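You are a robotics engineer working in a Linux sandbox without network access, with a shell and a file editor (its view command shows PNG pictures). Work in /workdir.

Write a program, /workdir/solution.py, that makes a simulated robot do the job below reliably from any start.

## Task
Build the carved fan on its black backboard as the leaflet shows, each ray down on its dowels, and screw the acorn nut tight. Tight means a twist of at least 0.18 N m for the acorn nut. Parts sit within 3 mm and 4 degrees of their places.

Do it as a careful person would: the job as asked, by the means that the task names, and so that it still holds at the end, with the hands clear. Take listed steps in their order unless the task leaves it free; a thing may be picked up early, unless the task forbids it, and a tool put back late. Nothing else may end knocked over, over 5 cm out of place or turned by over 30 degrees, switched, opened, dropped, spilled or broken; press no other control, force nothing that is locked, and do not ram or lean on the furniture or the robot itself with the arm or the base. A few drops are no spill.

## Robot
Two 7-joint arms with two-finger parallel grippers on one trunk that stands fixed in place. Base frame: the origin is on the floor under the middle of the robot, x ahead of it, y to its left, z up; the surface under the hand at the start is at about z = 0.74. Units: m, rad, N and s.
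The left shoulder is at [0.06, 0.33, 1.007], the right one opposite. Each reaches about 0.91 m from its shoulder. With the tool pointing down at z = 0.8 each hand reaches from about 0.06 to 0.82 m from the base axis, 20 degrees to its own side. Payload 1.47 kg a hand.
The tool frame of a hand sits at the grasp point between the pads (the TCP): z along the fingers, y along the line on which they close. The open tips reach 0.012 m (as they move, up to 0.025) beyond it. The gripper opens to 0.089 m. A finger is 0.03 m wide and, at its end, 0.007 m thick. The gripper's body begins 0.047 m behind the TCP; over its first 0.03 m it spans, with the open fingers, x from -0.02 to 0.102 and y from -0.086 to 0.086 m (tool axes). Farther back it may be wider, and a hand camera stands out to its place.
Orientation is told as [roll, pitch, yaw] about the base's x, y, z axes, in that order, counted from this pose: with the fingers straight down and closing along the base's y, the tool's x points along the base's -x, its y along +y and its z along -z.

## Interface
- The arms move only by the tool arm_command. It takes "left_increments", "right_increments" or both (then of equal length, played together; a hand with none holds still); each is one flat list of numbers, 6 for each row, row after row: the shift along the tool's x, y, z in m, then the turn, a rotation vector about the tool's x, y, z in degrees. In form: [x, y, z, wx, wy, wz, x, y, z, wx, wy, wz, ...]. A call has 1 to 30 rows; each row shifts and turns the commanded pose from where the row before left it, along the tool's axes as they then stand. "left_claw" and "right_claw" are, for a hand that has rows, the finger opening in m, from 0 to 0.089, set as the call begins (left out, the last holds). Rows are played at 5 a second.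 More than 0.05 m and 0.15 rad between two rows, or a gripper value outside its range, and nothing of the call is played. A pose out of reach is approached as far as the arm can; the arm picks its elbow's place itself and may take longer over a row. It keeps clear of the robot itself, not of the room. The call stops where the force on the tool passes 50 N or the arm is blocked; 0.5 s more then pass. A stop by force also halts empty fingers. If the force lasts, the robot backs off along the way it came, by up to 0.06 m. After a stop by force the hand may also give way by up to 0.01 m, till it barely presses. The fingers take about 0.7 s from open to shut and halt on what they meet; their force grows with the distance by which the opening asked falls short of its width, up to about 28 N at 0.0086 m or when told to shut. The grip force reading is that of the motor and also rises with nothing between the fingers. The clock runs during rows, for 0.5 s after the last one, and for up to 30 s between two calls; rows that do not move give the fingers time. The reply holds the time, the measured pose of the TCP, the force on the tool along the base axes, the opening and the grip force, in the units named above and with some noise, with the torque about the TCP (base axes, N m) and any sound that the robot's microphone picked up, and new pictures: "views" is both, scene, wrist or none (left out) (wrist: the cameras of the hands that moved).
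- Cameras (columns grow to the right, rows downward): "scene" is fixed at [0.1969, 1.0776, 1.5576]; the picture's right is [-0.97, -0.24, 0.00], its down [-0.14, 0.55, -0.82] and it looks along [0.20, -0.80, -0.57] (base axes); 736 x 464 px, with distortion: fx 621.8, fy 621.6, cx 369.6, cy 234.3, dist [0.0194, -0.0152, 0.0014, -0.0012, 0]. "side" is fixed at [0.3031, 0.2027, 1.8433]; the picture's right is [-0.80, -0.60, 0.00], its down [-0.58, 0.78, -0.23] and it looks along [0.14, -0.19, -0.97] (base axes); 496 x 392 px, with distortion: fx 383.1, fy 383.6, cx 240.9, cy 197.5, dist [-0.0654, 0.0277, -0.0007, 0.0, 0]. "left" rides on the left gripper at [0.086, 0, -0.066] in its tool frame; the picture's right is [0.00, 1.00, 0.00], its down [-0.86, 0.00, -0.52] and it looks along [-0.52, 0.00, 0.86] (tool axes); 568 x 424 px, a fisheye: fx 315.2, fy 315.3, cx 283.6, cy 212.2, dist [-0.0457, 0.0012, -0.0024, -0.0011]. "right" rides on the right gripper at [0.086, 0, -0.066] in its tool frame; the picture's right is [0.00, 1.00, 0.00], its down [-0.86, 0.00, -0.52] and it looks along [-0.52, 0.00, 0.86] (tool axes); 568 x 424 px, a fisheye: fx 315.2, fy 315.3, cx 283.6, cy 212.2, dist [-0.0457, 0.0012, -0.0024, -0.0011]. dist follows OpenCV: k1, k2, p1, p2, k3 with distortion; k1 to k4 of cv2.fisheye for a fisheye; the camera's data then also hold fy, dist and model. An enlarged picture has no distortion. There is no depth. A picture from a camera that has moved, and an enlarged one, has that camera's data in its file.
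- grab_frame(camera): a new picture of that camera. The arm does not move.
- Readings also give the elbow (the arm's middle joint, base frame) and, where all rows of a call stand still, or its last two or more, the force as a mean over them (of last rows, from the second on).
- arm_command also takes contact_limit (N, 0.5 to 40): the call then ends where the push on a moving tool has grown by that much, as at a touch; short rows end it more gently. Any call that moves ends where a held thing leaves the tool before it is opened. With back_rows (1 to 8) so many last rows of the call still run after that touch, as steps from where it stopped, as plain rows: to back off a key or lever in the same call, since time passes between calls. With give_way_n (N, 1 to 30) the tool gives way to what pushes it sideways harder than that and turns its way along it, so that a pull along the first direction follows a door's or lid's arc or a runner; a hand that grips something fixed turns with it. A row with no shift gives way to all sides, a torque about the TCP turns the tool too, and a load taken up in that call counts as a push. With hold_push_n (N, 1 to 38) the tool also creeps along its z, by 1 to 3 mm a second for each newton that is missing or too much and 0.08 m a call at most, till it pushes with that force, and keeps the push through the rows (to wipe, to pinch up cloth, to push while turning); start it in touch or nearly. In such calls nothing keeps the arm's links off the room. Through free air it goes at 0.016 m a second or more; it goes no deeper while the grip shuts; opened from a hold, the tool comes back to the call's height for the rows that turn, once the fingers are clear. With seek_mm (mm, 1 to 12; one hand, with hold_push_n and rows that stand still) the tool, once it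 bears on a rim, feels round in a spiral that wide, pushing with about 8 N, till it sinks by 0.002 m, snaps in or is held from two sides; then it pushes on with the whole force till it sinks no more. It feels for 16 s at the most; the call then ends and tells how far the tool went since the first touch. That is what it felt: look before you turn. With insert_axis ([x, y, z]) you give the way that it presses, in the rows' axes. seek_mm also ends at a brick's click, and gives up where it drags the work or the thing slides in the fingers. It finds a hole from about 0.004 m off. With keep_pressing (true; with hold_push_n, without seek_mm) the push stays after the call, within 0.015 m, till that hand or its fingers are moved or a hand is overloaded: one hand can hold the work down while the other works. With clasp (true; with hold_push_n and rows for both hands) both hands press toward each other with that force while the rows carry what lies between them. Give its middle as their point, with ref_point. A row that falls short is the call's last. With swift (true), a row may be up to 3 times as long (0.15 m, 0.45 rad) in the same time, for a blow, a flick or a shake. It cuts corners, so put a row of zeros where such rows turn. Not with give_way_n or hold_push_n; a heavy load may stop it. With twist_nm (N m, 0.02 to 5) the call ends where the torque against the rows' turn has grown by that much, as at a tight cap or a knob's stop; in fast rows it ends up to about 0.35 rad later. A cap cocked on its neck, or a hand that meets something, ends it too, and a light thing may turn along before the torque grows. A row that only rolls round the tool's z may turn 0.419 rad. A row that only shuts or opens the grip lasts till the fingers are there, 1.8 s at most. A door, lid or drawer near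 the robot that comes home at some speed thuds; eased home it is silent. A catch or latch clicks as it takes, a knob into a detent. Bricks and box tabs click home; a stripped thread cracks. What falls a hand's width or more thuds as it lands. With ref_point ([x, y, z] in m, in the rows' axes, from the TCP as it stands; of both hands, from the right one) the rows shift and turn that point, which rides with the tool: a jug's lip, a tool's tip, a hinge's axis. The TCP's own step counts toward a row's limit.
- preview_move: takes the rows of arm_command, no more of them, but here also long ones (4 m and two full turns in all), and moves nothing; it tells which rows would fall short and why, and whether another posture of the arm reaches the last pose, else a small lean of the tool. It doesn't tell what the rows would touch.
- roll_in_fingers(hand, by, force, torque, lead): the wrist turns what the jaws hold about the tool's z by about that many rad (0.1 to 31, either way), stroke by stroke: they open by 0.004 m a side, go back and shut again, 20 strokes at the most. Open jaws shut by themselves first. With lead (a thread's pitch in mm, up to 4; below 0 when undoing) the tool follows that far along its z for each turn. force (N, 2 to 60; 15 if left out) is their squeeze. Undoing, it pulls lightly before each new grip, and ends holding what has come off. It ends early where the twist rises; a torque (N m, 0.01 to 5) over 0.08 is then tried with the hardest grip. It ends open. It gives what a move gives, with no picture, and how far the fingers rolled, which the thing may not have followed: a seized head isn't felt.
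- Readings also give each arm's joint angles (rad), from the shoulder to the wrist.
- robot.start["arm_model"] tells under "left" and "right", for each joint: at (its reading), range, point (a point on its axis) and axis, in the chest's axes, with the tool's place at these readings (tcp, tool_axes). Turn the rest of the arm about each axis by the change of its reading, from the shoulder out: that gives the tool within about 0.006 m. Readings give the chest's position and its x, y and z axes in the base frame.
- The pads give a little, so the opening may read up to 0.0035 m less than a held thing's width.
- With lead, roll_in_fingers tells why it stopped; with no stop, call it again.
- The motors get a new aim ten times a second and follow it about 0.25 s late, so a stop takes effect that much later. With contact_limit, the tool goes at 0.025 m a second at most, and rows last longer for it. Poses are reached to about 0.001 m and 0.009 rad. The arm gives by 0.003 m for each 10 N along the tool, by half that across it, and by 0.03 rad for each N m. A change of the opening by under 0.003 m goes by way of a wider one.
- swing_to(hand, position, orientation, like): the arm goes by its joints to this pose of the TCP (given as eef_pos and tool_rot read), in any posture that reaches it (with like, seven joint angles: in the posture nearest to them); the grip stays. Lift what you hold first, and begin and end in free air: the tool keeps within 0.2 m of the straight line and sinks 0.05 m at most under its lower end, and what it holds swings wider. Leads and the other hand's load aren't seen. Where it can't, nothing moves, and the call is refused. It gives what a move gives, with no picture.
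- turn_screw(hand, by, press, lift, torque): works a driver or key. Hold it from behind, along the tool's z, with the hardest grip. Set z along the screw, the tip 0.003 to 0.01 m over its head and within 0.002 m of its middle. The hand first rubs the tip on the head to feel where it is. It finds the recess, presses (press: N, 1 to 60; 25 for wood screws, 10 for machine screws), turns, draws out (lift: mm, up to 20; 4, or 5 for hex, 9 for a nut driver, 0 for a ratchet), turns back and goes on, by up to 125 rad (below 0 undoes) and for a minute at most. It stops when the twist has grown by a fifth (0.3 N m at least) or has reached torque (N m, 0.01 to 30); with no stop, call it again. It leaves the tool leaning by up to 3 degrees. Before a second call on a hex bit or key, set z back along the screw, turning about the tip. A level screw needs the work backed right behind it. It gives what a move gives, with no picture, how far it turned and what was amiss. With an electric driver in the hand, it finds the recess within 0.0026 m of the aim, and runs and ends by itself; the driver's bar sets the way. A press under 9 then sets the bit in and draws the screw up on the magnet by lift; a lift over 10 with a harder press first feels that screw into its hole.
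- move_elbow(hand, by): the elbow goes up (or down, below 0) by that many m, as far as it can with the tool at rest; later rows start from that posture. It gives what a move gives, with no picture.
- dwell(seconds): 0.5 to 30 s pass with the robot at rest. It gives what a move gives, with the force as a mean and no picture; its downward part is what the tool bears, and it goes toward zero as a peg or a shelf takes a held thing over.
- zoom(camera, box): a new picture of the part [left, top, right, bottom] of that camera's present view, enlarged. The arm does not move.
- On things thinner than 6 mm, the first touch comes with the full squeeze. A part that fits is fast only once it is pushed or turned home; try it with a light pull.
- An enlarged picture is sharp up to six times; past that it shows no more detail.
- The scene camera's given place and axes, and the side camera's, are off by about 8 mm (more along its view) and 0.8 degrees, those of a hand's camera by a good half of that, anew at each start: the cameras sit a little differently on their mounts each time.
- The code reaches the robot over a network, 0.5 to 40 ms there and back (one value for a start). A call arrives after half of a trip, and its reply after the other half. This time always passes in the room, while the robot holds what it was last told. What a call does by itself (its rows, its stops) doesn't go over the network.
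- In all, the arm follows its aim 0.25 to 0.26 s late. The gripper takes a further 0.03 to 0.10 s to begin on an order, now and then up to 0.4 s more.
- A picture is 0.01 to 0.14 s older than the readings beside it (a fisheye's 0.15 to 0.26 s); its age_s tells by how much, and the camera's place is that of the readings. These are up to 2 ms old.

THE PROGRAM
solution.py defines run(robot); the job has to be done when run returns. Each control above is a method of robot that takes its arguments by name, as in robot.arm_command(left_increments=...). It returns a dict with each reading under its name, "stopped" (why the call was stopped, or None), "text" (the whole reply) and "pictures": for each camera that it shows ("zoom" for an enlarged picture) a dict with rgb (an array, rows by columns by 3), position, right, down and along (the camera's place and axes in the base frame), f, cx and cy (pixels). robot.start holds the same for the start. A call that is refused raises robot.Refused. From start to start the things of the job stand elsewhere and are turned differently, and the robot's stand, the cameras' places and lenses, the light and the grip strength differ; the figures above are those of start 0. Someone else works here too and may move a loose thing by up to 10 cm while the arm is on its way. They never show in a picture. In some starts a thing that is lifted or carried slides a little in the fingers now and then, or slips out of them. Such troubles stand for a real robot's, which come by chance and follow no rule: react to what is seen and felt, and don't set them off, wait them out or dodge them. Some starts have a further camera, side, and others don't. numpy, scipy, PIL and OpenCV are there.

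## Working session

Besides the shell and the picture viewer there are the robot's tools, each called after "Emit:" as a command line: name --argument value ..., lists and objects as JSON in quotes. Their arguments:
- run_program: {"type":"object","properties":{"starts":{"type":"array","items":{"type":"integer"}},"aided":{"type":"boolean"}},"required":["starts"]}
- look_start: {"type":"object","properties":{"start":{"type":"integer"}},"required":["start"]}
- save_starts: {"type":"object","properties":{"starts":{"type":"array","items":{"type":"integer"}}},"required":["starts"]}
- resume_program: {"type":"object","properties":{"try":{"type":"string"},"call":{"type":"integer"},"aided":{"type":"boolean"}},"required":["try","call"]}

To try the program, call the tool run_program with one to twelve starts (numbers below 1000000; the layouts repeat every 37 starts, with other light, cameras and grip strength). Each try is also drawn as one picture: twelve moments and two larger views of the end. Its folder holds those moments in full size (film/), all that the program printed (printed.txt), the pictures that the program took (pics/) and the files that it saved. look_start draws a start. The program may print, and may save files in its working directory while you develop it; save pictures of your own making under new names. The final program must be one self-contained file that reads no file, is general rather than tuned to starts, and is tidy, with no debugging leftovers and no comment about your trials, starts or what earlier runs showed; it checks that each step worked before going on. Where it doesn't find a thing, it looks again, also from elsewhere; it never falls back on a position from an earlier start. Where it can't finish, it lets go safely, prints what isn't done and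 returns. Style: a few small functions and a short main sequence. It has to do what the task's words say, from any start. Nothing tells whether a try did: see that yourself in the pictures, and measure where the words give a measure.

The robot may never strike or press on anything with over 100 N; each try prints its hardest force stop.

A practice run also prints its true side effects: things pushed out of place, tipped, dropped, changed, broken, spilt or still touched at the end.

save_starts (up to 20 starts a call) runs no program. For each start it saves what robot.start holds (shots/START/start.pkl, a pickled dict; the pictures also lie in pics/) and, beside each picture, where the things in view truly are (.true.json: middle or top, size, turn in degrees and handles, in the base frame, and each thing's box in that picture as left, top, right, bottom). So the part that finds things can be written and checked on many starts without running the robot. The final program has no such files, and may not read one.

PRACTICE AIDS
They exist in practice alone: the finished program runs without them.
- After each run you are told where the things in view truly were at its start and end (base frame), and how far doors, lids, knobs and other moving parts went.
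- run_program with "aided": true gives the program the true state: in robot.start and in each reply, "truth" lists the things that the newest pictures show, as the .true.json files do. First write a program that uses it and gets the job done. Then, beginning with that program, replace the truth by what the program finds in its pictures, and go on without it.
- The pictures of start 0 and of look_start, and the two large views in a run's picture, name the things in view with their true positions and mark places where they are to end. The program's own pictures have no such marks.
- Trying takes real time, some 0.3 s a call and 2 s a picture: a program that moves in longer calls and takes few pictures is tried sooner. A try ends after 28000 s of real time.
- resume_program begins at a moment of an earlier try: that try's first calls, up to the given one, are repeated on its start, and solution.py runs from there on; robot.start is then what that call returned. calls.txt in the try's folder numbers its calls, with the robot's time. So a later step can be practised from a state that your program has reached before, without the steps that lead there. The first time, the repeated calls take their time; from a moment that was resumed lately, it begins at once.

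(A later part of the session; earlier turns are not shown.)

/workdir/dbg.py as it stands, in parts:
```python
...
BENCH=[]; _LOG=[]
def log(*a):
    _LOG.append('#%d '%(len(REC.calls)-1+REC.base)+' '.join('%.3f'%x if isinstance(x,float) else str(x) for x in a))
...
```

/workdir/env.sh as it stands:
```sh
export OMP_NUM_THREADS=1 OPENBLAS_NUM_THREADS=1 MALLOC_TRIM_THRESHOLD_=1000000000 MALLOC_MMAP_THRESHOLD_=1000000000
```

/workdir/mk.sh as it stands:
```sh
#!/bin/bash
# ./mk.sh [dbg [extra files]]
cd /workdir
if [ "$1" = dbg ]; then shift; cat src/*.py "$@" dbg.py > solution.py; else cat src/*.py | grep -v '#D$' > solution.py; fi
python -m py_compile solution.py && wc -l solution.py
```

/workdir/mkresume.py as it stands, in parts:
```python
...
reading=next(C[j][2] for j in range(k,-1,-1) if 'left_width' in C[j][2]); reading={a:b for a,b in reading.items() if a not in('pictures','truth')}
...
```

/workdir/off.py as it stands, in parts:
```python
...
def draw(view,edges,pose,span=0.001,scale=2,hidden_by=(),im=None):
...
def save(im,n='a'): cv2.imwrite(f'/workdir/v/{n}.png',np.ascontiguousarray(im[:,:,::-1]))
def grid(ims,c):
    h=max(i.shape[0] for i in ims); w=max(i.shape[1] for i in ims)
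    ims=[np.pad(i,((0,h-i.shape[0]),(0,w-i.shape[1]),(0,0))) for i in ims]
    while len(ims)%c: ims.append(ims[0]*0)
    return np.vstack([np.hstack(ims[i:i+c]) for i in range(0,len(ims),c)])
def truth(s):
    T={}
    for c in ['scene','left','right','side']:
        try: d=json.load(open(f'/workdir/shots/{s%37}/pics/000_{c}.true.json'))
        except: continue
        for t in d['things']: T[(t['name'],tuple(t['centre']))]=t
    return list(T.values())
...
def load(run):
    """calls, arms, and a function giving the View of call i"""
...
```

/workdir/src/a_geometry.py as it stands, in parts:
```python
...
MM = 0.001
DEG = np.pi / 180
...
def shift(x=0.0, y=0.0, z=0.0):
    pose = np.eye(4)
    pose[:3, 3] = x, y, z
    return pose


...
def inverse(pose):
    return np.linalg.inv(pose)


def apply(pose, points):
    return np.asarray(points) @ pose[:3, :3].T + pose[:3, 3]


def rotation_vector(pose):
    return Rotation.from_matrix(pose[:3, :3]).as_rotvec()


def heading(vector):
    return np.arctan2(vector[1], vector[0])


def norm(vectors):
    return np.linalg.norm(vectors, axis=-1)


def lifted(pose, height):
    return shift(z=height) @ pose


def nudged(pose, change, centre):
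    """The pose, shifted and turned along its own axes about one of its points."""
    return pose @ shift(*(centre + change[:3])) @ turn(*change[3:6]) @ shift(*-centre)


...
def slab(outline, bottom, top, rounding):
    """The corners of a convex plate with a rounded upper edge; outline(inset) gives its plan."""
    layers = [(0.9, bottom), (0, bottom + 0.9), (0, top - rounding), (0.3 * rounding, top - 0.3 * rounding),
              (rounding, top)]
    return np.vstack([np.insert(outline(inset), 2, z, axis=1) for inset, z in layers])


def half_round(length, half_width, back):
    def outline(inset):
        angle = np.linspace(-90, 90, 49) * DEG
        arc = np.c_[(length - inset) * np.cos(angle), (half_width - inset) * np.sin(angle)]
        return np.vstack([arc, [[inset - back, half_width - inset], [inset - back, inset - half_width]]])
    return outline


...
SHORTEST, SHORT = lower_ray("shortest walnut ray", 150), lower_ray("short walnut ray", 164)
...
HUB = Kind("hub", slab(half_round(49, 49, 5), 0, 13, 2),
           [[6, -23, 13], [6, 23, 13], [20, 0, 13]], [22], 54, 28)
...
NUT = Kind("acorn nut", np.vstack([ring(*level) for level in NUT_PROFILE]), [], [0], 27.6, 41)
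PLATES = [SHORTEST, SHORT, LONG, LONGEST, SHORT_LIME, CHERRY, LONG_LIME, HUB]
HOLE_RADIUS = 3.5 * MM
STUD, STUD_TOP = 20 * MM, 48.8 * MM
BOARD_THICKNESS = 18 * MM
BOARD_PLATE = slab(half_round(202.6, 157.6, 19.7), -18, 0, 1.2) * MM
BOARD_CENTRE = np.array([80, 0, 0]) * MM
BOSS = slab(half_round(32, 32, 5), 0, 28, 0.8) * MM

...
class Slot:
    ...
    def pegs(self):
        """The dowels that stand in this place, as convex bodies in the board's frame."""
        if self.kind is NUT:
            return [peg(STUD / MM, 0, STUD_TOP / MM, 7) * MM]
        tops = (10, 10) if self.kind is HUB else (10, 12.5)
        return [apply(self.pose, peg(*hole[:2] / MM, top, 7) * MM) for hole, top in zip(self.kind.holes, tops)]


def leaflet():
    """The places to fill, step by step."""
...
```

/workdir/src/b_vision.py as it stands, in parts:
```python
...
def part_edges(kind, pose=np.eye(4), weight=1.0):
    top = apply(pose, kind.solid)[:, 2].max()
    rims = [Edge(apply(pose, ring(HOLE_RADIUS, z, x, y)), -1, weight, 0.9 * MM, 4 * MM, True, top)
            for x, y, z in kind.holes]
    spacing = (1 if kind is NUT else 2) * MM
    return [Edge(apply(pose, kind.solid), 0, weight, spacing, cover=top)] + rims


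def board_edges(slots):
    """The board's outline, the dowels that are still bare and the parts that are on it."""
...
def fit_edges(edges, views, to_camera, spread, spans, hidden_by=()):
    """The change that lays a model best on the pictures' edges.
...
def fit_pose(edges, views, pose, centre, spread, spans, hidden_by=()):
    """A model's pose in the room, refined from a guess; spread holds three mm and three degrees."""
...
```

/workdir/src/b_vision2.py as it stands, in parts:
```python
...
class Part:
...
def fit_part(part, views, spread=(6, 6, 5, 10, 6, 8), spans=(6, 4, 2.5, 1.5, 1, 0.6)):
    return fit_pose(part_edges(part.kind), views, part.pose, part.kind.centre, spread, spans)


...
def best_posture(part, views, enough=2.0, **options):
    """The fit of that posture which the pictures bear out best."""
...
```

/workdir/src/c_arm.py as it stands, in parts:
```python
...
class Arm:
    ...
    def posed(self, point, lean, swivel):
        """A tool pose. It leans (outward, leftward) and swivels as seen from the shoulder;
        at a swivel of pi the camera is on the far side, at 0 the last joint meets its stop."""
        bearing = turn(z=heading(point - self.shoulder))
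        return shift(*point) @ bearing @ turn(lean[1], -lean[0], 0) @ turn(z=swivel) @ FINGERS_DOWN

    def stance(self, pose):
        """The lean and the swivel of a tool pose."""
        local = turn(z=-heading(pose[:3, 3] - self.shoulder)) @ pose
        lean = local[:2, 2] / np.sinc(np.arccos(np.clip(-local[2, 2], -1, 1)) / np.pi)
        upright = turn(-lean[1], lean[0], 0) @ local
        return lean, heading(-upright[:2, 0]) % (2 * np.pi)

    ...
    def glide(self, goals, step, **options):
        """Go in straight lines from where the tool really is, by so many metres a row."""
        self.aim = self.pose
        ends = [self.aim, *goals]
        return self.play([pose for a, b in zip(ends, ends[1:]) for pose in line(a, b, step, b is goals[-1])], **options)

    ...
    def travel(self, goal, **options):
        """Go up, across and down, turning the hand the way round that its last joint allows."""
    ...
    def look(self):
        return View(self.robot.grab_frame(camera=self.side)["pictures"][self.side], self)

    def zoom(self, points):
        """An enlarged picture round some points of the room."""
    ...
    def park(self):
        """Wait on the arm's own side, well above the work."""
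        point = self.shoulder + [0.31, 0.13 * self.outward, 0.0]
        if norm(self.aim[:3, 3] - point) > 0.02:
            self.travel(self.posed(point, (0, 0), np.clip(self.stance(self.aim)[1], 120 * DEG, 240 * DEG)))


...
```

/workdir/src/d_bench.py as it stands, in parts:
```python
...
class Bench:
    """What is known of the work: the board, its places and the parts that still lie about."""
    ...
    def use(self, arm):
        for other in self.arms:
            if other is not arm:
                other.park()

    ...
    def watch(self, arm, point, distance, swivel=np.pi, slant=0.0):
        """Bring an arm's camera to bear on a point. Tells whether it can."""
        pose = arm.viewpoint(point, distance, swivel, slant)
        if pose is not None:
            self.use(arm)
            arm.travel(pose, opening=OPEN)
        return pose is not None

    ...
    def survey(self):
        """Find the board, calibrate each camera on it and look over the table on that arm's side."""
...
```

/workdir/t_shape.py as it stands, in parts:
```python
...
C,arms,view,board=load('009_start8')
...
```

View /workdir/v/a.png

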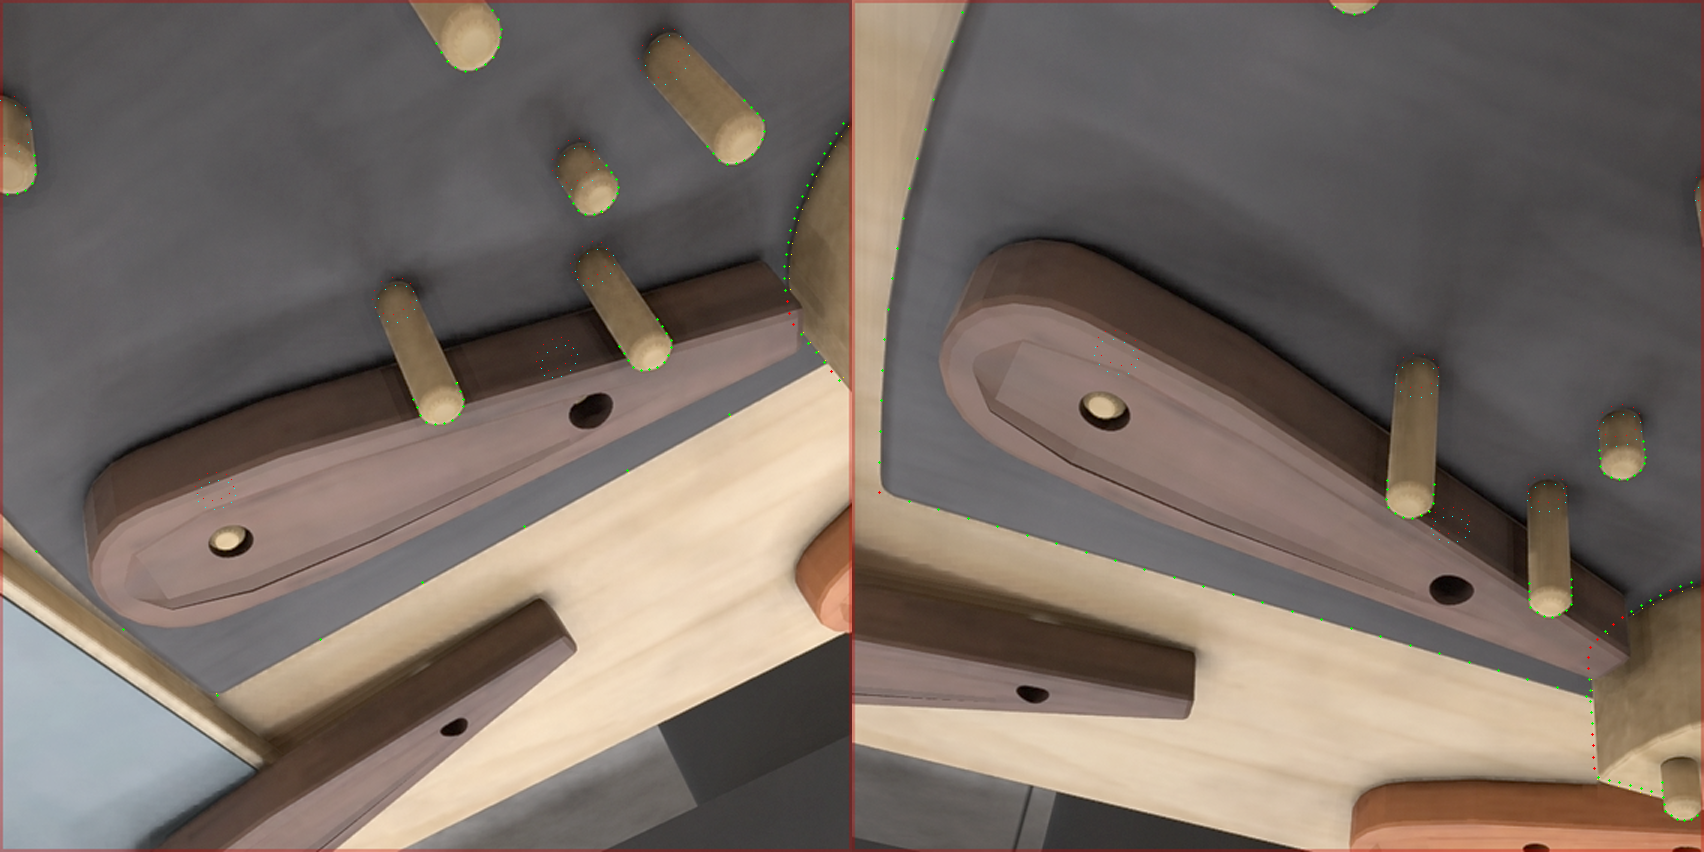

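```bash
cd /workdir; . env.sh; python - <<'E'
p='src/a_geometry.py'; s=open(p).read()
s=s.replace("48.8 * MM","47.7 * MM").replace("BOARD_THICKNESS = 18","BOARD_THICKNESS = 20")
s=s.replace("slab(half_round(202.6, 157.6, 19.7), -18, 0, 1.2)","slab(half_round(202.7, 157.7, 19.8), -20, 0, 2.5)")
s=s.replace("slab(half_round(32, 32, 5), 0, 28, 0.8)","slab(half_round(32, 32, 5), 0, 27, 1)")
s=s.replace("(10, 10) if self.kind is HUB else (10, 12.5)","(9, 9) if self.kind is HUB else (9, 11.5)")
open(p,'w').write(s)
E
cat > x_sw.py <<'E'

def run(robot):
    bench=Bench(robot); BENCH.append(bench); bench.survey()
    arm=bench.arms[0]
    def rep(tag): 
        r=arm.reading; log(tag,r[f'{arm.side}_joint angles'],r[f'{arm.side}_elbow'],arm.pose[:3,3]*1000,r['t'],arm.opening*1000)
    def unwind():
        pose=arm.pose; j=arm.reading[f'{arm.side}_joint angles']
        like=[-arm.outward*heading(pose[:3,3]-arm.shoulder),0,0,j[3],0,j[5],arm.outward*(arm.stance(pose)[1]-np.pi)]
        arm.reading=robot.swing_to(hand=arm.side,position=arm.reading[f'{arm.side}_eef_pos'],orientation=arm.reading[f'{arm.side}_tool_rot'],like=[float(x) for x in like]); arm.aim=arm.pose
        log(np.array(like)); rep('unwound'); log([l for l in arm.reading['text'].split('\n') if not l.startswith(('left','right','chest','t:'))])
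    rep('start'); arm.glide([lifted(arm.pose,0.16)],0.02); rep('up'); unwind()
    def go(x,y,z,lean,sw):
        arm.travel(arm.posed(np.array([x,y,z]),(lean*DEG,0),sw*DEG)); rep('go %.2f %.2f'%(x,y))
    def tour():
        go(.49,-.09,.85,0,146); go(.38,.26,.95,20,180); go(.62,.33,.85,0,200); go(.4,.45,.87,20,180); go(.62,.23,.85,0,190); go(.5,.15,.85,0,280);go(.38,.4,.9,0,180)
    tour()
    arm.reading=robot.move_elbow(hand=arm.side,by=0.3); arm.aim=arm.pose; rep('elbow'); log([l for l in arm.reading['text'].split('\n') if not l.startswith(('left','right','chest','t:'))])
    tour(); go(.5,.3,.93,0,180); unwind()
    arm.park(); arm=bench.arms[1]; rep('right'); go(.4,-.45,.87,20,180); go(.62,-.23,.93,0,190); unwind(); go(.4,-.45,.87,20,180); go(.62,-.23,.93,0,190)
E
python mkresume.py 008_start0 58 && ./mk.sh dbg resume.py x_sw.py
```

```text
1266 solution.py
```

Emit:
resume_program --try "008_start0" --call 58

```text
start 0: the program ran to its end; ended at 188 s after 25 calls; force stops 0; side effects: none; picture: runs/012_start0/film.png
truly, at the start (base frame, m): half-round backboard middle [0.559, 0.03, 0.774], turned -90.0 degrees; shortest walnut ray middle [0.583, 0.227, 0.756], turned 0.0 degrees; short walnut ray middle [0.686, 0.304, 0.751], turned 99.0 degrees; long walnut ray middle [0.437, 0.288, 0.756], turned 0.0 degrees; longest walnut ray middle [0.444, 0.41, 0.756], turned 0.0 degrees; long walnut ray middle [0.437, 0.349, 0.756], turned 0.0 degrees; short walnut ray middle [0.384, 0.089, 0.747], turned -122.0 degrees; shortest walnut ray middle [0.582, 0.317, 0.756], turned 23.0 degrees; short lime ray middle [0.719, -0.313, 0.747], turned 158.0 degrees; middle cherry ray middle [0.365, -0.118, 0.753], turned -42.0 degrees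; long lime ray middle [0.536, -0.469, 0.747], turned 25.0 degrees; long lime ray middle [0.384, -0.379, 0.756], turned -65.0 degrees; middle cherry ray middle [0.478, -0.317, 0.756], turned -101.0 degrees; short lime ray middle [0.604, -0.214, 0.756], turned -23.0 degrees; half-round hub middle [0.598, -0.322, 0.755], turned -90.0 degrees; acorn nut middle [0.473, -0.155, 0.765], turned -179.0 degrees
truly, at the end (base frame, m): half-round backboard middle [0.559, 0.03, 0.774], turned -90.0 degrees; shortest walnut ray middle [0.587, 0.225, 0.756], turned 0.0 degrees; short walnut ray middle [0.686, 0.304, 0.751], turned 99.0 degrees; long walnut ray middle [0.437, 0.288, 0.756], turned 0.0 degrees; longest walnut ray middle [0.444, 0.41, 0.756], turned 0.0 degrees; long walnut ray middle [0.437, 0.349, 0.756], turned 0.0 degrees; short walnut ray middle [0.384, 0.089, 0.747], turned -122.0 degrees; shortest walnut ray middle [0.487, 0.121, 0.767], turned 78.0 degrees; short lime ray middle [0.719, -0.313, 0.747], turned 158.0 degrees; middle cherry ray middle [0.365, -0.118, 0.753], turned -42.0 degrees; long lime ray middle [0.536, -0.469, 0.747], turned 25.0 degrees; long lime ray middle [0.384, -0.379, 0.756], turned -65.0 degrees; middle cherry ray middle [0.478, -0.317, 0.756], turned -101.0 degrees; short lime ray middle [0.604, -0.214, 0.756], turned -23.0 degrees; half-round hub middle [0.598, -0.322, 0.755], turned -90.0 degrees; acorn nut middle [0.473, -0.155, 0.765], turned -179.0 degrees
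real 79 cpu 0
```

```bash
cd /workdir; cat runs/012_start0/log.txt
```

```text
#58 start [2.515, -0.894, -2.157, 1.773, -0.887, 0.993, 0.724] [0.2894, 0.4371, 1.167] [616.1 226.3 773.9] 123.000 28.400
#59  * STOP stopped in row 8 (left hand): the held thing left the tool; the commanded pose is now the measured one
#59 up [2.429, -0.719, -2.0, 1.721, -0.705, 1.169, 0.627] [0.2488, 0.4323, 1.2126] [616.3 227.1 890.3] 123.500 0.000
#60  * swing_to {'hand': 'left', 'position': [0.6163, 0.2271, 0.8903], 'orientation': [0.005, 0.005, -3.142], 'like': [0.18287196495239824, 0.0, 0.0, 1.721, 0.0, 1.169, 0.182452118490108]} None {'t': 126.8}
#60 [0.2 0.  0.  1.7 0.  1.2 0.2]
#60 unwound [0.182, 0.386, 0.0, 1.763, 0.003, 0.986, 0.176] [0.2166, 0.2999, 1.2589] [616.  227.3 890.2] 126.800 0.000
#60 []
#61 go 0.49 -0.09 [0.499, 0.593, 0.339, 1.602, -0.222, 0.99, -0.452] [0.229, 0.2146, 1.2211] [491.5 -91.1 849.3] 130.300 0.000
#62 go 0.38 0.26 [0.098, -0.77, 0.126, 2.847, 0.143, 0.71, -0.105] [-0.105, 0.3405, 1.2562] [380.3 259.1 949.3] 133.900 0.000
#63 go 0.62 0.33 [-0.108, 0.429, 0.12, 1.826, -0.059, 0.888, 0.391] [0.2296, 0.3415, 1.2512] [620.2 330.  849.8] 136.600 0.000
#64 go 0.40 0.45 [-0.318, -0.417, -0.026, 2.887, -0.024, 0.321, 0.023] [-0.008, 0.309, 1.2945] [399.  449.3 870.6] 139.000 0.000
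#65 go 0.62 0.23 [0.024, 0.457, 0.176, 1.785, -0.099, 0.904, 0.244] [0.2362, 0.3148, 1.2458] [620.1 229.1 850.5] 141.900 0.000
#66 go 0.50 0.15 [0.314, 0.178, 0.075, 2.185, -0.016, 0.777, 1.761] [0.1562, 0.2946, 1.2848] [500.3 149.6 849.9] 145.700 0.000
#67 go 0.38 0.40 [0.077, -0.417, -0.281, 2.637, -0.14, 0.913, 0.122] [-0.0114, 0.3486, 1.292] [379.6 397.7 899.4] 148.800 0.000
#68  * move_elbow {'hand': 'left', 'by': 0.3} None {'t': 149.6}
#68 elbow [0.075, -0.417, -0.281, 2.637, -0.141, 0.913, 0.124] [-0.0114, 0.3486, 1.292] [379.6 398.  899.4] 149.600 0.000
#68 []
#69 go 0.49 -0.09 [0.648, 0.56, 0.148, 1.621, -0.093, 0.969, -0.534] [0.2123, 0.2055, 1.2272] [491.2 -87.5 850. ] 154.400 0.000
#70 go 0.38 0.26 [0.264, -0.763, -0.051, 2.84, -0.059, 0.717, 0.04] [-0.0973, 0.375, 1.2563] [380.7 260.3 950.3] 157.900 0.000
#71 go 0.62 0.33 [0.11, 0.429, -0.122, 1.822, 0.059, 0.894, 0.312] [0.2272, 0.3178, 1.2522] [620.2 329.9 850.6] 160.700 0.000
#72 go 0.40 0.45 [-0.159, -0.417, -0.234, 2.878, -0.246, 0.33, 0.168] [-0.0111, 0.3313, 1.2939] [399.5 451.5 870.2] 163.000 0.000
#73 go 0.62 0.23 [0.229, 0.452, -0.061, 1.787, 0.03, 0.901, 0.159] [0.2312, 0.2942, 1.2489] [619.6 231.4 849.3] 166.000 0.000
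#74 go 0.50 0.15 [0.552, 0.18, -0.168, 2.185, 0.04, 0.78, 1.714] [0.1524, 0.282, 1.2838] [500.5 151.  850.3] 169.700 0.000
#75 go 0.38 0.40 [0.323, -0.461, -0.529, 2.625, -0.283, 0.941, 0.232] [-0.0178, 0.3842, 1.2883] [380.  401.3 901.2] 172.800 0.000
#76 go 0.50 0.30 [0.546, -0.049, -0.473, 2.201, -0.026, 0.988, 0.021] [0.1003, 0.3334, 1.3019] [502.  299.8 930.2] 174.600 0.000
#77  * swing_to {'hand': 'left', 'position': [0.502, 0.2998, 0.9302], 'orientation': [0.0, -0.003, 3.073], 'like': [0.06823810434577934, 0.0, 0.0, 2.201, 0.0, 0.988, -0.000354549244014013]} None {'t': 175.9}
#77 [ 0.1  0.   0.   2.2  0.   1.  -0. ]
#77 unwound [0.162, -0.044, -0.093, 2.201, -0.003, 0.986, 0.005] [0.0989, 0.3256, 1.2994] [502.2 299.7 930.2] 175.900 0.000
#77 []
#78 right [0.065, -0.525, -0.384, 2.381, -0.201, 1.257, 0.159] [-0.0425, -0.3583, 1.2862] [ 370.  -460.8 1005.6] 123.000 88.700
#79 go 0.40 -0.45 [-0.049, -0.435, -0.36, 2.876, -0.37, 0.349, 0.264] [-0.0186, -0.3433, 1.2939] [ 398.4 -447.2  869.8] 179.600 88.700
#80 go 0.62 -0.23 [0.372, 0.374, -0.232, 1.672, 0.101, 1.108, -0.241] [0.2075, -0.2824, 1.2603] [ 621.  -230.   929.5] 182.200 88.700
#81  * swing_to {'hand': 'right', 'position': [0.621, -0.23, 0.9295], 'orientation': [-0.007, -0.002, -2.792], 'like': [0.17636875579058428, 0.0, 0.0, 1.672, 0.0, 1.108, -0.1732168977682922]} None {'t': 183.2}
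#81 [ 0.2  0.   0.   1.7  0.   1.1 -0.2]
#81 unwound [0.211, 0.365, -0.042, 1.676, 0.024, 1.105, -0.19] [0.2086, -0.299, 1.2636] [ 620.7 -230.2  929.7] 183.200 88.700
#81 []
#82 go 0.40 -0.45 [-0.169, -0.414, -0.209, 2.871, -0.218, 0.335, 0.154] [-0.0115, -0.3296, 1.2952] [ 401.7 -449.1  871.8] 185.800 88.700
#83 go 0.62 -0.23 [0.215, 0.361, -0.044, 1.681, 0.016, 1.1, -0.182] [0.209, -0.3011, 1.263] [ 620.5 -230.2  929.5] 188.300 88.700
```

```bash
cd /workdir; . env.sh; cat > t_x.py <<'E'
from off import *
C,arms,view,board=load('008_start9')
S=pickle.load(open('runs/008_start9/states.pkl','rb'))
kinds={k.name:k for k in PLATES+[NUT]}
for t in truth(9):
    if 'walnut' in t['name']: print(t['name'],t['centre'],t['yaw'],t['tilt'],t['foot_top_z'])
ims=[]
for i,j in ((41,43),(47,49)):
    a,b=view(i),view(j)
    p=min((Part(kinds[n],p) for n,p,m in S[j]['parts']),key=lambda p:norm(p.place-[.73,.19,.75]))
    f=best_posture(p,[a,b],1.9); print(f.outline,f.holes,apply(f.pose,p.kind.centre)*1000,f.pose[2,:2]/DEG)
    ims+=[draw(a,part_edges(p.kind),f.pose,scale=2)[100:800,550:1300],draw(b,part_edges(p.kind),f.pose,scale=1.3)]
save(grid(ims,2))
E
python t_x.py
```

```text
shortest walnut ray [0.733, 0.127, 0.756] 0.0 0 [0.749, 0.763]
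short walnut ray [0.758, 0.283, 0.756] -83.0 0 [0.749, 0.763]
long walnut ray [0.49, 0.149, 0.747] -84.0 0 [0.74, 0.754]
longest walnut ray [0.576, 0.296, 0.756] 3.0 0 [0.749, 0.763]
long walnut ray [0.587, 0.249, 0.756] 0.0 0 [0.749, 0.763]
short walnut ray [0.552, 0.059, 0.752] 98.0 5 [0.74, 0.765]
shortest walnut ray [0.733, 0.188, 0.756] 0.0 0 [0.749, 0.763]
0.8623481781376519 0.7525773195876289 [733.26 188.59 753.98] [ 2.17 -8.26]
0.8535564853556485 0.875 [732.06 188.52 753.05] [-1.12 -3.08]
```

View /workdir/v/a.png

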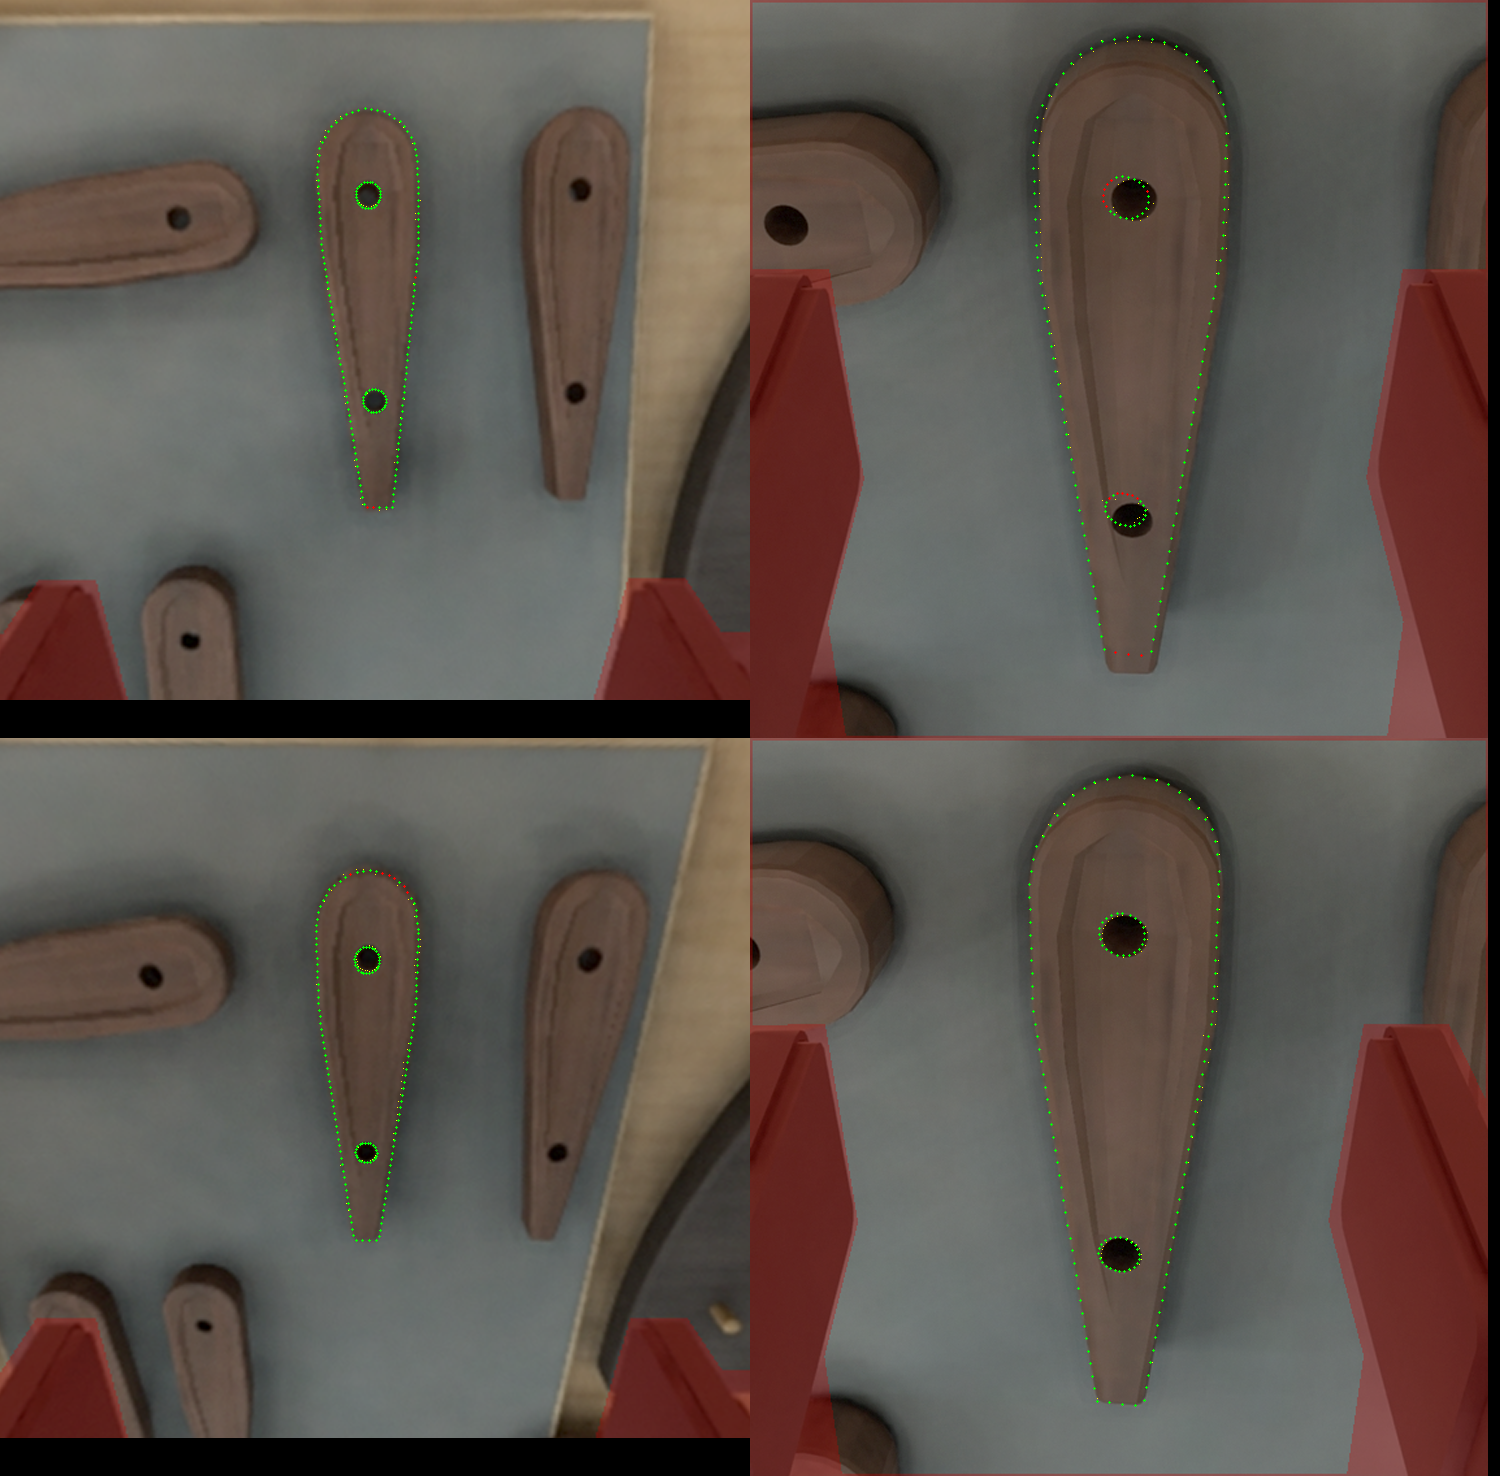

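```bash
cd /workdir; . env.sh; cat > t_x.py <<'E'
from off import *
import glob
slots=[s for st in leaflet() for s in st]
for run in ['008_start9','008_start8','008_start0','007_start3','007_start24']:
  C,arms,view,board=load(run)
  Z=[i for i,c in enumerate(C[:22]) if c[0]=='zoom']
  for side in ('left','right'):
    ids=[i for i in Z if C[i][1]['camera']==side]; vs=[view(i) for i in ids]; arm=arms[side]
    if len(vs)<3: continue
    m0=arm.mount
    def placed(c): return nudged(board,np.r_[c[6:9],0,0,c[9]],BOARD_CENTRE)
    def tc(c,v): return inverse(v.tool@nudged(m0,c,np.zeros(3)))@placed(c)
    f=fit_edges(board_edges(slots),vs,tc,[.005]*3+[.008]*3+[.02,.02,.003,.1],(5,3,3,2,1,.6,.6))
    print(run,side,f.change*1000,'%.2f'%f.outline,'z %.1f'%(placed(f.change)[2,3]*1000))
    arm.mount=nudged(m0,f.change,np.zeros(3)); b=placed(f.change)
    for i,v in zip(ids,vs):
        g=fit_pose(board_edges(slots),[v],b,BOARD_CENTRE,(4,4,4,1,1,1),(2,1,.6,.6))
        print('     ',g.change*([1000]*3+[1000]*3),'%.2f'%g.outline,list(C[i][2]['pictures'].values())[0].get('age_s'))
E
python t_x.py
```

```text
008_start9 left [-0.31  0.04  0.33  0.91  1.07  1.88  0.1  -0.06  0.93 -2.04] 0.81 z 759.3
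      [-0.11  0.01 -0.46 -0.67  9.26 -0.85] 0.98 0.176
      [ 0.24  0.59 -0.16 -5.68  4.15 -1.07] 0.97 0.194
      [ 0.19 -0.24  0.49 -3.23  5.61 -2.3 ] 0.94 0.188
      [-0.22 -0.18 -0.52 -6.16 -0.08  6.32] 0.99 0.177
008_start9 right [-0.05 -0.14  0.31  0.27  1.17 -4.71  1.61  0.26 -0.82  2.64] 0.84 z 757.5
      [-0.04 -0.07  0.1  -3.89  0.55  0.57] 0.95 0.225
      [-0.08  0.28 -0.06 -2.98 -0.99 -0.58] 0.97 0.206
      [ 0.61 -0.83 -0.55 -0.5   3.64 -0.58] 0.93 0.224
      [ 0.03 -0.05 -0.1  -1.44 -0.26 -0.45] 0.99 0.209
008_start8 left [ 0.14 -0.18  0.22 -0.12 -1.48  3.9   0.42  0.36 -0.14 -4.08] 0.85 z 758.5
      [-0.18 -0.02 -0.22  3.52  6.6  -1.72] 0.95 0.225
      [ 0.21 -0.07  0.06  1.85  3.32 -1.34] 0.96 0.24
      [ 0.18  0.44 -0.08 -2.42  5.45  2.19] 0.85 0.233
      [-0.05 -0.16 -0.11  1.27  0.01  2.85] 0.92 0.238
008_start8 right [-0.15 -0.1   0.14 -0.15  0.48  1.4   0.24  1.95  1.33  7.07] 0.78 z 759.9
      [-0.01 -0.01 -0.1   0.73  3.37  0.35] 0.88 0.196
      [-0.07  0.05  0.08 -0.58  0.42 -0.46] 0.95 0.168
      [ 0.81 -1.32  0.08  2.28  2.18 -2.  ] 0.95 0.194
      [ 0.03  0.05  0.13  3.36  1.05 -0.69] 0.91 0.176
008_start0 left [ 0.07  0.59  0.04  3.02 -0.49  0.43 -1.68 -0.16  2.29 12.38] 0.80 z 759.0
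      [-0.26  0.11 -0.52  1.57  6.87  0.15] 0.90 0.176
      [ 0.11  0.06 -0.13 -0.94  1.68 -0.88] 0.97 0.19
      [ 0.28 -0.01  0.3   0.36  1.56  0.34] 0.84 0.176
      [-0.63 -0.66 -0.89  3.93  0.89 -1.18] 0.91 0.168
008_start0 right [ -0.06   0.     0.01   0.36  -1.31   7.4   -1.2   -1.08   2.72 -10.46] 0.88 z 759.4
      [ 0.15  0.04 -0.02  0.36  4.17  0.37] 0.88 0.167
      [ 0.22 -0.12  0.47  6.11  7.04 -0.18] 0.96 0.159
      [-0.49 -0.21  0.23 -1.45 -1.68 -0.34] 0.96 0.164
      [ 0.07 -0.02 -0.39 -2.09 -0.42 -0.82] 0.93 0.166
007_start3 left [ 0.03 -0.3   0.09 -1.25 -0.57  1.95 -1.58 -1.05  0.58 -3.02] 0.85 z 760.3
      [-0.07 -0.05  0.11 -3.21 -0.5  -1.91] 0.94 0.215
      [-0.07  0.1  -0.1  -1.85 -1.13 -1.27] 0.97 0.24
      [ 0.61  0.06  0.27 -0.9  -1.15 -1.68] 0.86 0.21
      [-0.05 -0.07  0.07  0.84 -0.63  2.94] 0.92 0.218
007_start24 left [ 0.   -0.11  0.16 -0.04 -0.21  1.04 -0.3   0.56  0.73 11.53] 0.78 z 758.3
      [ 0.06 -0.    0.12  0.01 -0.78 -0.54] 0.92 0.171
      [-0.04 -0.16 -0.22  1.36 -2.    0.8 ] 0.97 0.188
      [-1.04 -1.02  0.26  0.27  0.3  -1.78] 0.91 0.162
      [-0.03  0.08 -0.13  0.71 -0.56 -0.23] 0.91 0.189
```

```bash
cd /workdir; . env.sh; cat > t_x.py <<'E'
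from off import *
C,arms,view,board=load('008_start9')
S=pickle.load(open('runs/008_start9/states.pkl','rb'))
kinds={k.name:k for k in PLATES+[NUT]}
for i,c in enumerate(C):
    if c[0] in('zoom','grab_frame') and i>35:
        v=view(i); print(i,c[0],(v.tool[:3,3]-v.arm.pose[:3,3])*1000,rotation_vector(v.tool@inverse(v.arm.pose))*1000,list(c[2]['pictures'].values())[0].get('age_s'),c[2].get('t'),C[i-1][2].get('t'))
p=Part(SHORTEST,shift(.733,.188,.749)@shift(-.093,0,0))
for i in (41,43,47,49):
    v=view(i); f=fit_part(p,[v],(6,6,5,.1,.1,8)); g=fit_part(p,[v],(6,6,.01,1,1,8))
    print(i,'%.2f %.2f'%(f.outline,f.holes),f.change[:3]*1000,'| %.2f %.2f'%(g.outline,g.holes),g.change[:3]*1000,v.tool[:3,3],v.tool[:3,2],v.arm.reading['left_joint angles'],len(C[i-1][1]['left_increments'])//6,C[i-1][2]['t']-C[i-2][2]['t'])
print(np.reshape(C[42][1]['left_increments'],(-1,6))*[1000,1000,1000,1,1,1])
E
python t_x.py
```

```text
36 grab_frame [ 0.63 -0.74  0.22] [ 2.08  1.72 -0.01] 0.195 None 80.3
38 grab_frame [ 0.57 -0.9  -0.04] [3.12 2.96 0.8 ] 0.195 None 85.6
41 grab_frame [-0.76  0.84  0.32] [ 3.22  2.58 -0.7 ] 0.18 None 95.6
43 zoom [-0.8   0.73  0.48] [ 4.26  3.23 -0.74] 0.186 None 101.6
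47 grab_frame [-0.32  0.98  0.46] [ 3.15  2.28 -1.  ] 0.191 None 108.9
49 zoom [-0.58  1.03  0.59] [ 3.31  3.35 -0.93] 0.201 None 115.1
41 0.96 1.00 [ 0.32  1.39 -0.68] | 0.96 1.00 [ 0.21  1.43 -0.  ] [0.67 0.2  0.86] [ 0.33 -0.06 -0.94] [0.339, 0.442, -0.133, 1.911, 0.11, 0.447, 0.12] 15 3.5Traceback (most recent call last):
  File "/workdir/t_x.py", line 11, in <module>
    print(i,'%.2f %.2f'%(f.outline,f.holes),f.change[:3]*1000,'| %.2f %.2f'%(g.outline,g.holes),g.change[:3]*1000,v.tool[:3,3],v.tool[:3,2],v.arm.reading['left_joint angles'],len(C[i-1][1]['left_increments'])//6,C[i-1][2]['t']-C[i-2][2]['t'])
                                                                                                                                                                                                                                   ~~~~~~~~~^^^^^
KeyError: 't'
```

```bash
cd /workdir; . env.sh; cat > t_x.py <<'E'
from off import *
for run in ('008_start9','008_start8'):
  C,arms,view,board=load(run)
  print(run,arms['left'].stated_mount[:3,3]*1000,rotation_vector(arms['left'].stated_mount)*1000)
  for i,c in enumerate(C[:56]):
    if c[0] in('zoom','grab_frame') and c[1]['camera']=='left':
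        v=view(i); m=inverse(v.arm.pose)@v.stated; print(i,c[0],m[:3,3]*1000,rotation_vector(m)*1000)
C,arms,view,board=load('008_start9')
p=Part(SHORTEST,shift(.733,.188,.749)@shift(-.093,0,0))
for i in (41,43,47,49):
    v=view(i); f=fit_part(p,[v],(6,6,5,.1,.1,8)); g=fit_part(p,[v],(6,6,.01,1,1,8))
    print(i,'%.2f %.2f'%(f.outline,f.holes),f.change[:3]*1000,'| %.2f %.2f'%(g.outline,g.holes),g.change[:3]*1000,v.tool[:3,3],v.tool[:3,2],v.arm.reading['left_joint angles'])
print(np.reshape(C[42][1]['left_increments'],(-1,6))*[1000,1000,1000,1,1,1])
E
python t_x.py
```

```text
008_start9 [ 86.6   0.3 -65.3] [-426.05 -422.99 1526.95]
13 zoom [ 86.14   0.39 -65.59] [-428.21 -425.13 1527.58]
15 zoom [ 86.17  -0.21 -65.68] [-427.45 -428.73 1526.41]
17 zoom [ 85.96  -0.67 -65.38] [-426.91 -426.98 1525.51]
19 zoom [ 86.34  -0.58 -65.69] [-424.57 -427.11 1527.27]
21 grab_frame [ 85.94  -0.22 -65.64] [-426.39 -429.63 1525.89]
23 grab_frame [ 85.88  -0.45 -66.  ] [-425.88 -427.76 1525.75]
25 grab_frame [ 86.01  -0.46 -65.65] [-426.71 -427.1  1526.54]
27 grab_frame [ 86.26  -0.24 -65.66] [-425.83 -427.59 1526.06]
41 grab_frame [ 86.17  -0.18 -65.67] [-425.74 -427.61 1527.29]
43 zoom [ 86.11  -0.05 -65.61] [-425.1  -428.94 1526.92]
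47 grab_frame [ 86.44  -0.38 -65.57] [-425.16 -427.39 1526.72]
49 zoom [ 86.32  -0.43 -65.59] [-425.88 -428.29 1527.33]
008_start8 [ 86.1  -0.5 -65.6] [-427.26 -424.55 1527.61]
12 zoom [ 86.78   0.02 -65.57] [-427.68 -425.84 1529.62]
14 zoom [ 86.62   0.45 -65.42] [-425.95 -427.52 1529.87]
16 zoom [ 86.87  -0.03 -65.62] [-425.74 -425.68 1527.24]
18 zoom [ 86.4    0.14 -65.45] [-424.54 -427.01 1528.26]
20 grab_frame [ 86.35   0.15 -65.82] [-424.9  -426.07 1528.53]
22 grab_frame [ 86.31  -0.08 -65.71] [-425.13 -426.63 1528.37]
24 grab_frame [ 86.45   0.61 -65.81] [-424.67 -426.82 1529.05]
26 grab_frame [ 86.48   0.1  -65.54] [-425.08 -427.95 1527.71]
40 grab_frame [ 86.16   0.1  -65.66] [-424.24 -428.07 1527.92]
42 zoom [ 86.51   0.19 -65.89] [-425.36 -425.45 1528.13]
47 zoom [ 85.91   0.02 -65.73] [-425.74 -425.28 1528.63]
55 zoom [ 86.16   0.12 -65.7 ] [-423.87 -425.39 1528.82]
41 0.96 1.00 [ 0.32  1.39 -0.68] | 0.96 1.00 [ 0.21  1.43 -0.  ] [0.67 0.2  0.86] [ 0.33 -0.06 -0.94] [0.339, 0.442, -0.133, 1.911, 0.11, 0.447, 0.12]
43 1.00 1.00 [-0.18  0.29 -0.47] | 1.00 1.00 [ 0.14  0.27 -0.  ] [0.76 0.19 0.83] [ 0.18  0.04 -0.98] [0.337, 0.908, -0.19, 1.155, 0.091, 0.92, 0.185]
47 0.88 0.60 [-1.67  1.03 -4.77] | 0.79 0.98 [ 0.33  0.87 -0.  ] [0.71 0.19 0.88] [ 0.  0. -1.] [0.295, 0.789, -0.134, 1.162, 0.103, 1.19, 0.175]
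49 1.00 1.00 [-0.28  0.48 -1.75] | 0.95 1.00 [ 0.95  0.34 -0.  ] [0.76 0.19 0.82] [ 0.16  0.1  -0.98] [0.349, 0.922, -0.183, 1.15, 0.017, 0.944, 0.237]
[[ 0.82  0.16 -2.31  0.   -0.    0.  ]
 [29.63  3.03 10.8   2.06 -3.08 -0.18]
 [30.16  3.48  9.07  2.06 -3.08 -0.16]
 [18.35  2.31  4.38  1.23 -1.85 -0.09]
 [ 9.24  1.21  1.87  0.62 -0.92 -0.04]
 [ 3.09  0.41  0.57  0.21 -0.31 -0.01]
 [-1.99  0.4  10.84 -0.   -0.   -0.  ]
 [-1.99  0.4  10.84 -0.   -0.   -0.  ]
 [-1.19  0.24  6.5  -0.   -0.   -0.  ]
 [-0.6   0.12  3.25 -0.   -0.   -0.  ]
 [-0.2   0.04  1.08 -0.   -0.   -0.  ]]
```

```bash
cd /workdir; cat > x_lag.py <<'E'

import time
def run(robot):
    bench=Bench(robot); BENCH.append(bench); bench.survey()
    arm=bench.arms[0]; p=np.array([.733,.188,.756]); body=apply(shift(.64,.188,.749),SHORTEST.solid)
    for sw,sl in ((180,0),(180,15),(150,25),(210,10)):
        bench.watch(arm,p,0.2,sw*DEG,sl*DEG)
        arm.look(); time.sleep(1); arm.look(); arm.zoom(body)
        arm.travel(arm.posed(np.array([.755,.19,.825]),(10*DEG,0),np.pi),opening=.06)
        arm.zoom(body); time.sleep(1); arm.zoom(body)
E
. env.sh; python mkresume.py 008_start9 38 && ./mk.sh dbg resume.py x_lag.py
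```

```text
1256 solution.py
```

Emit:
resume_program --try "008_start9" --call 38

```text
start 9: the program ran to its end; ended at 118 s after 29 calls; force stops 0; side effects: none; picture: runs/013_start9/film.png
truly, at the start (base frame, m): half-round backboard middle [0.71, -0.07, 0.774], turned -90.0 degrees; shortest walnut ray middle [0.733, 0.127, 0.756], turned 0.0 degrees; short walnut ray middle [0.758, 0.283, 0.756], turned -83.0 degrees; long walnut ray middle [0.49, 0.149, 0.747], turned -84.0 degrees; longest walnut ray middle [0.576, 0.296, 0.756], turned 3.0 degrees; long walnut ray middle [0.587, 0.249, 0.756], turned 0.0 degrees; short walnut ray middle [0.552, 0.059, 0.752], turned 98.0 degrees; shortest walnut ray middle [0.733, 0.188, 0.756], turned 0.0 degrees; short lime ray middle [0.696, -0.337, 0.756], turned 1.0 degrees; middle cherry ray middle [0.563, -0.276, 0.756], turned 1.0 degrees; long lime ray middle [0.57, -0.494, 0.756], turned 132.0 degrees; long lime ray middle [0.571, -0.4, 0.756], turned 1.0 degrees; middle cherry ray middle [0.563, -0.338, 0.756], turned 1.0 degrees; short lime ray middle [0.535, -0.099, 0.747], turned -54.0 degrees; half-round hub middle [0.749, -0.425, 0.755], turned 7.0 degrees; acorn nut middle [0.832, -0.326, 0.756], turned 51.0 degrees
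truly, at the end (base frame, m): half-round backboard middle [0.71, -0.07, 0.774], turned -90.0 degrees; shortest walnut ray middle [0.733, 0.127, 0.756], turned 0.0 degrees; short walnut ray middle [0.758, 0.283, 0.756], turned -83.0 degrees; long walnut ray middle [0.49, 0.149, 0.747], turned -84.0 degrees; longest walnut ray middle [0.576, 0.296, 0.756], turned 3.0 degrees; long walnut ray middle [0.587, 0.249, 0.756], turned 0.0 degrees; short walnut ray middle [0.552, 0.059, 0.752], turned 98.0 degrees; shortest walnut ray middle [0.733, 0.188, 0.756], turned 0.0 degrees; short lime ray middle [0.696, -0.337, 0.756], turned 1.0 degrees; middle cherry ray middle [0.563, -0.276, 0.756], turned 1.0 degrees; long lime ray middle [0.57, -0.494, 0.756], turned 132.0 degrees; long lime ray middle [0.571, -0.4, 0.756], turned 1.0 degrees; middle cherry ray middle [0.563, -0.338, 0.756], turned 1.0 degrees; short lime ray middle [0.535, -0.099, 0.747], turned -54.0 degrees; half-round hub middle [0.749, -0.425, 0.755], turned 7.0 degrees; acorn nut middle [0.832, -0.326, 0.756], turned 51.0 degrees
real 75 cpu 2
```

```bash
cd /workdir; . env.sh; cat > t_x.py <<'E'
from off import *
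C,arms,view,board=load('013_start9')
p=Part(SHORTEST,shift(.733,.188,.749)@shift(-.093,0,0))
for i,c in enumerate(C):
  if c[0] in('zoom','grab_frame'):
    v=view(i); f=fit_part(p,[v],(6,6,5,.1,.1,8)); g=fit_part(p,[v],(6,6,.01,.1,.1,8))
    print(i,c[0][:4],'%.2f %.2f'%(f.outline,f.holes),f.change[:3]*1000,'| %.2f %.2f'%(g.outline,g.holes),g.change[:3]*1000,v.tool[:3,3]*1000,list(c[2]['pictures'].values())[0].get('age_s'))
E
python t_x.py
```

```text
3 grab 0.91 1.00 [ 0.74  1.19 -0.14] | 0.89 1.00 [ 0.72  1.19 -0.  ] [675.85 203.7  865.89] 0.19
4 grab 0.91 1.00 [ 0.28  1.25 -0.75] | 0.90 1.00 [ 0.17  1.23 -0.  ] [675.55 203.87 865.98] 0.204
5 zoom 1.00 1.00 [-0.19  1.07 -1.44] | 0.99 1.00 [-0.33  1.04 -0.  ] [675.55 203.87 865.99] 0.181
7 zoom 1.00 1.00 [-0.23  0.62 -0.87] | 1.00 1.00 [ 0.2   0.49 -0.  ] [755.64 191.88 825.92] 0.192
8 zoom 1.00 1.00 [-0.35  0.51 -1.02] | 1.00 1.00 [ 0.16  0.36 -0.  ] [755.65 191.98 826.11] 0.186
10 grab 0.80 0.98 [-0.42  1.21 -3.06] | 0.77 1.00 [ 0.48  0.85 -0.  ] [714.35 195.5  879.44] 0.194
11 grab 0.81 1.00 [-0.07  1.45 -1.84] | 0.81 0.96 [ 0.34  1.24 -0.  ] [714.34 195.48 879.55] 0.185
12 zoom 1.00 1.00 [-0.36  1.14 -1.22] | 1.00 1.00 [-0.11  1.   -0.  ] [714.34 195.48 879.55] 0.195
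14 zoom 1.00 1.00 [-0.25  0.45 -1.94] | 0.96 0.96 [ 0.8   0.26 -0.  ] [757.09 192.58 825.57] 0.18
15 zoom 1.00 1.00 [-0.17  0.55 -0.87] | 1.00 1.00 [ 0.28  0.45 -0.  ] [757.15 192.62 826.12] 0.193
17 grab 0.90 0.91 [ 0.58  0.89 -1.61] | 0.88 0.98 [ 0.34  0.26 -0.  ] [694.1  178.32 874.  ] 0.178
18 grab 0.93 0.93 [ 0.58  1.15 -1.49] | 0.85 0.92 [ 0.36  0.58 -0.  ] [694.23 178.38 873.71] 0.189
19 zoom 0.97 0.94 [-0.17  0.37 -0.82] | 0.97 0.88 [-0.29  0.05 -0.  ] [694.23 178.38 873.71] 0.189
21 zoom 1.00 1.00 [-0.21  0.49 -0.61] | 1.00 1.00 [ 0.11  0.4  -0.  ] [756.95 192.89 825.24] 0.177
22 zoom 1.00 1.00 [-0.26  0.62 -0.78] | 1.00 1.00 [ 0.14  0.52 -0.  ] [756.98 192.99 825.52] 0.181
24 grab 0.92 0.79 [-0.63  1.02 -2.77] | 0.92 1.00 [ 0.18  1.39 -0.  ] [694.75 190.62 873.47] 0.199
25 grab 0.91 0.71 [-0.86  1.14 -3.62] | 0.92 1.00 [ 0.11  1.7  -0.  ] [694.98 190.6  873.2 ] 0.177
26 zoom 1.00 1.00 [-0.24  0.91 -1.31] | 0.99 1.00 [-0.17  1.17 -0.  ] [694.99 190.6  873.2 ] 0.187
28 zoom 1.00 1.00 [-0.27  0.83 -1.05] | 1.00 1.00 [ 0.27  0.7  -0.  ] [755.6  192.72 825.16] 0.175
29 zoom 1.00 1.00 [-0.23  0.52 -0.81] | 1.00 1.00 [ 0.17  0.43 -0.  ] [755.61 192.64 825.45] 0.189
```

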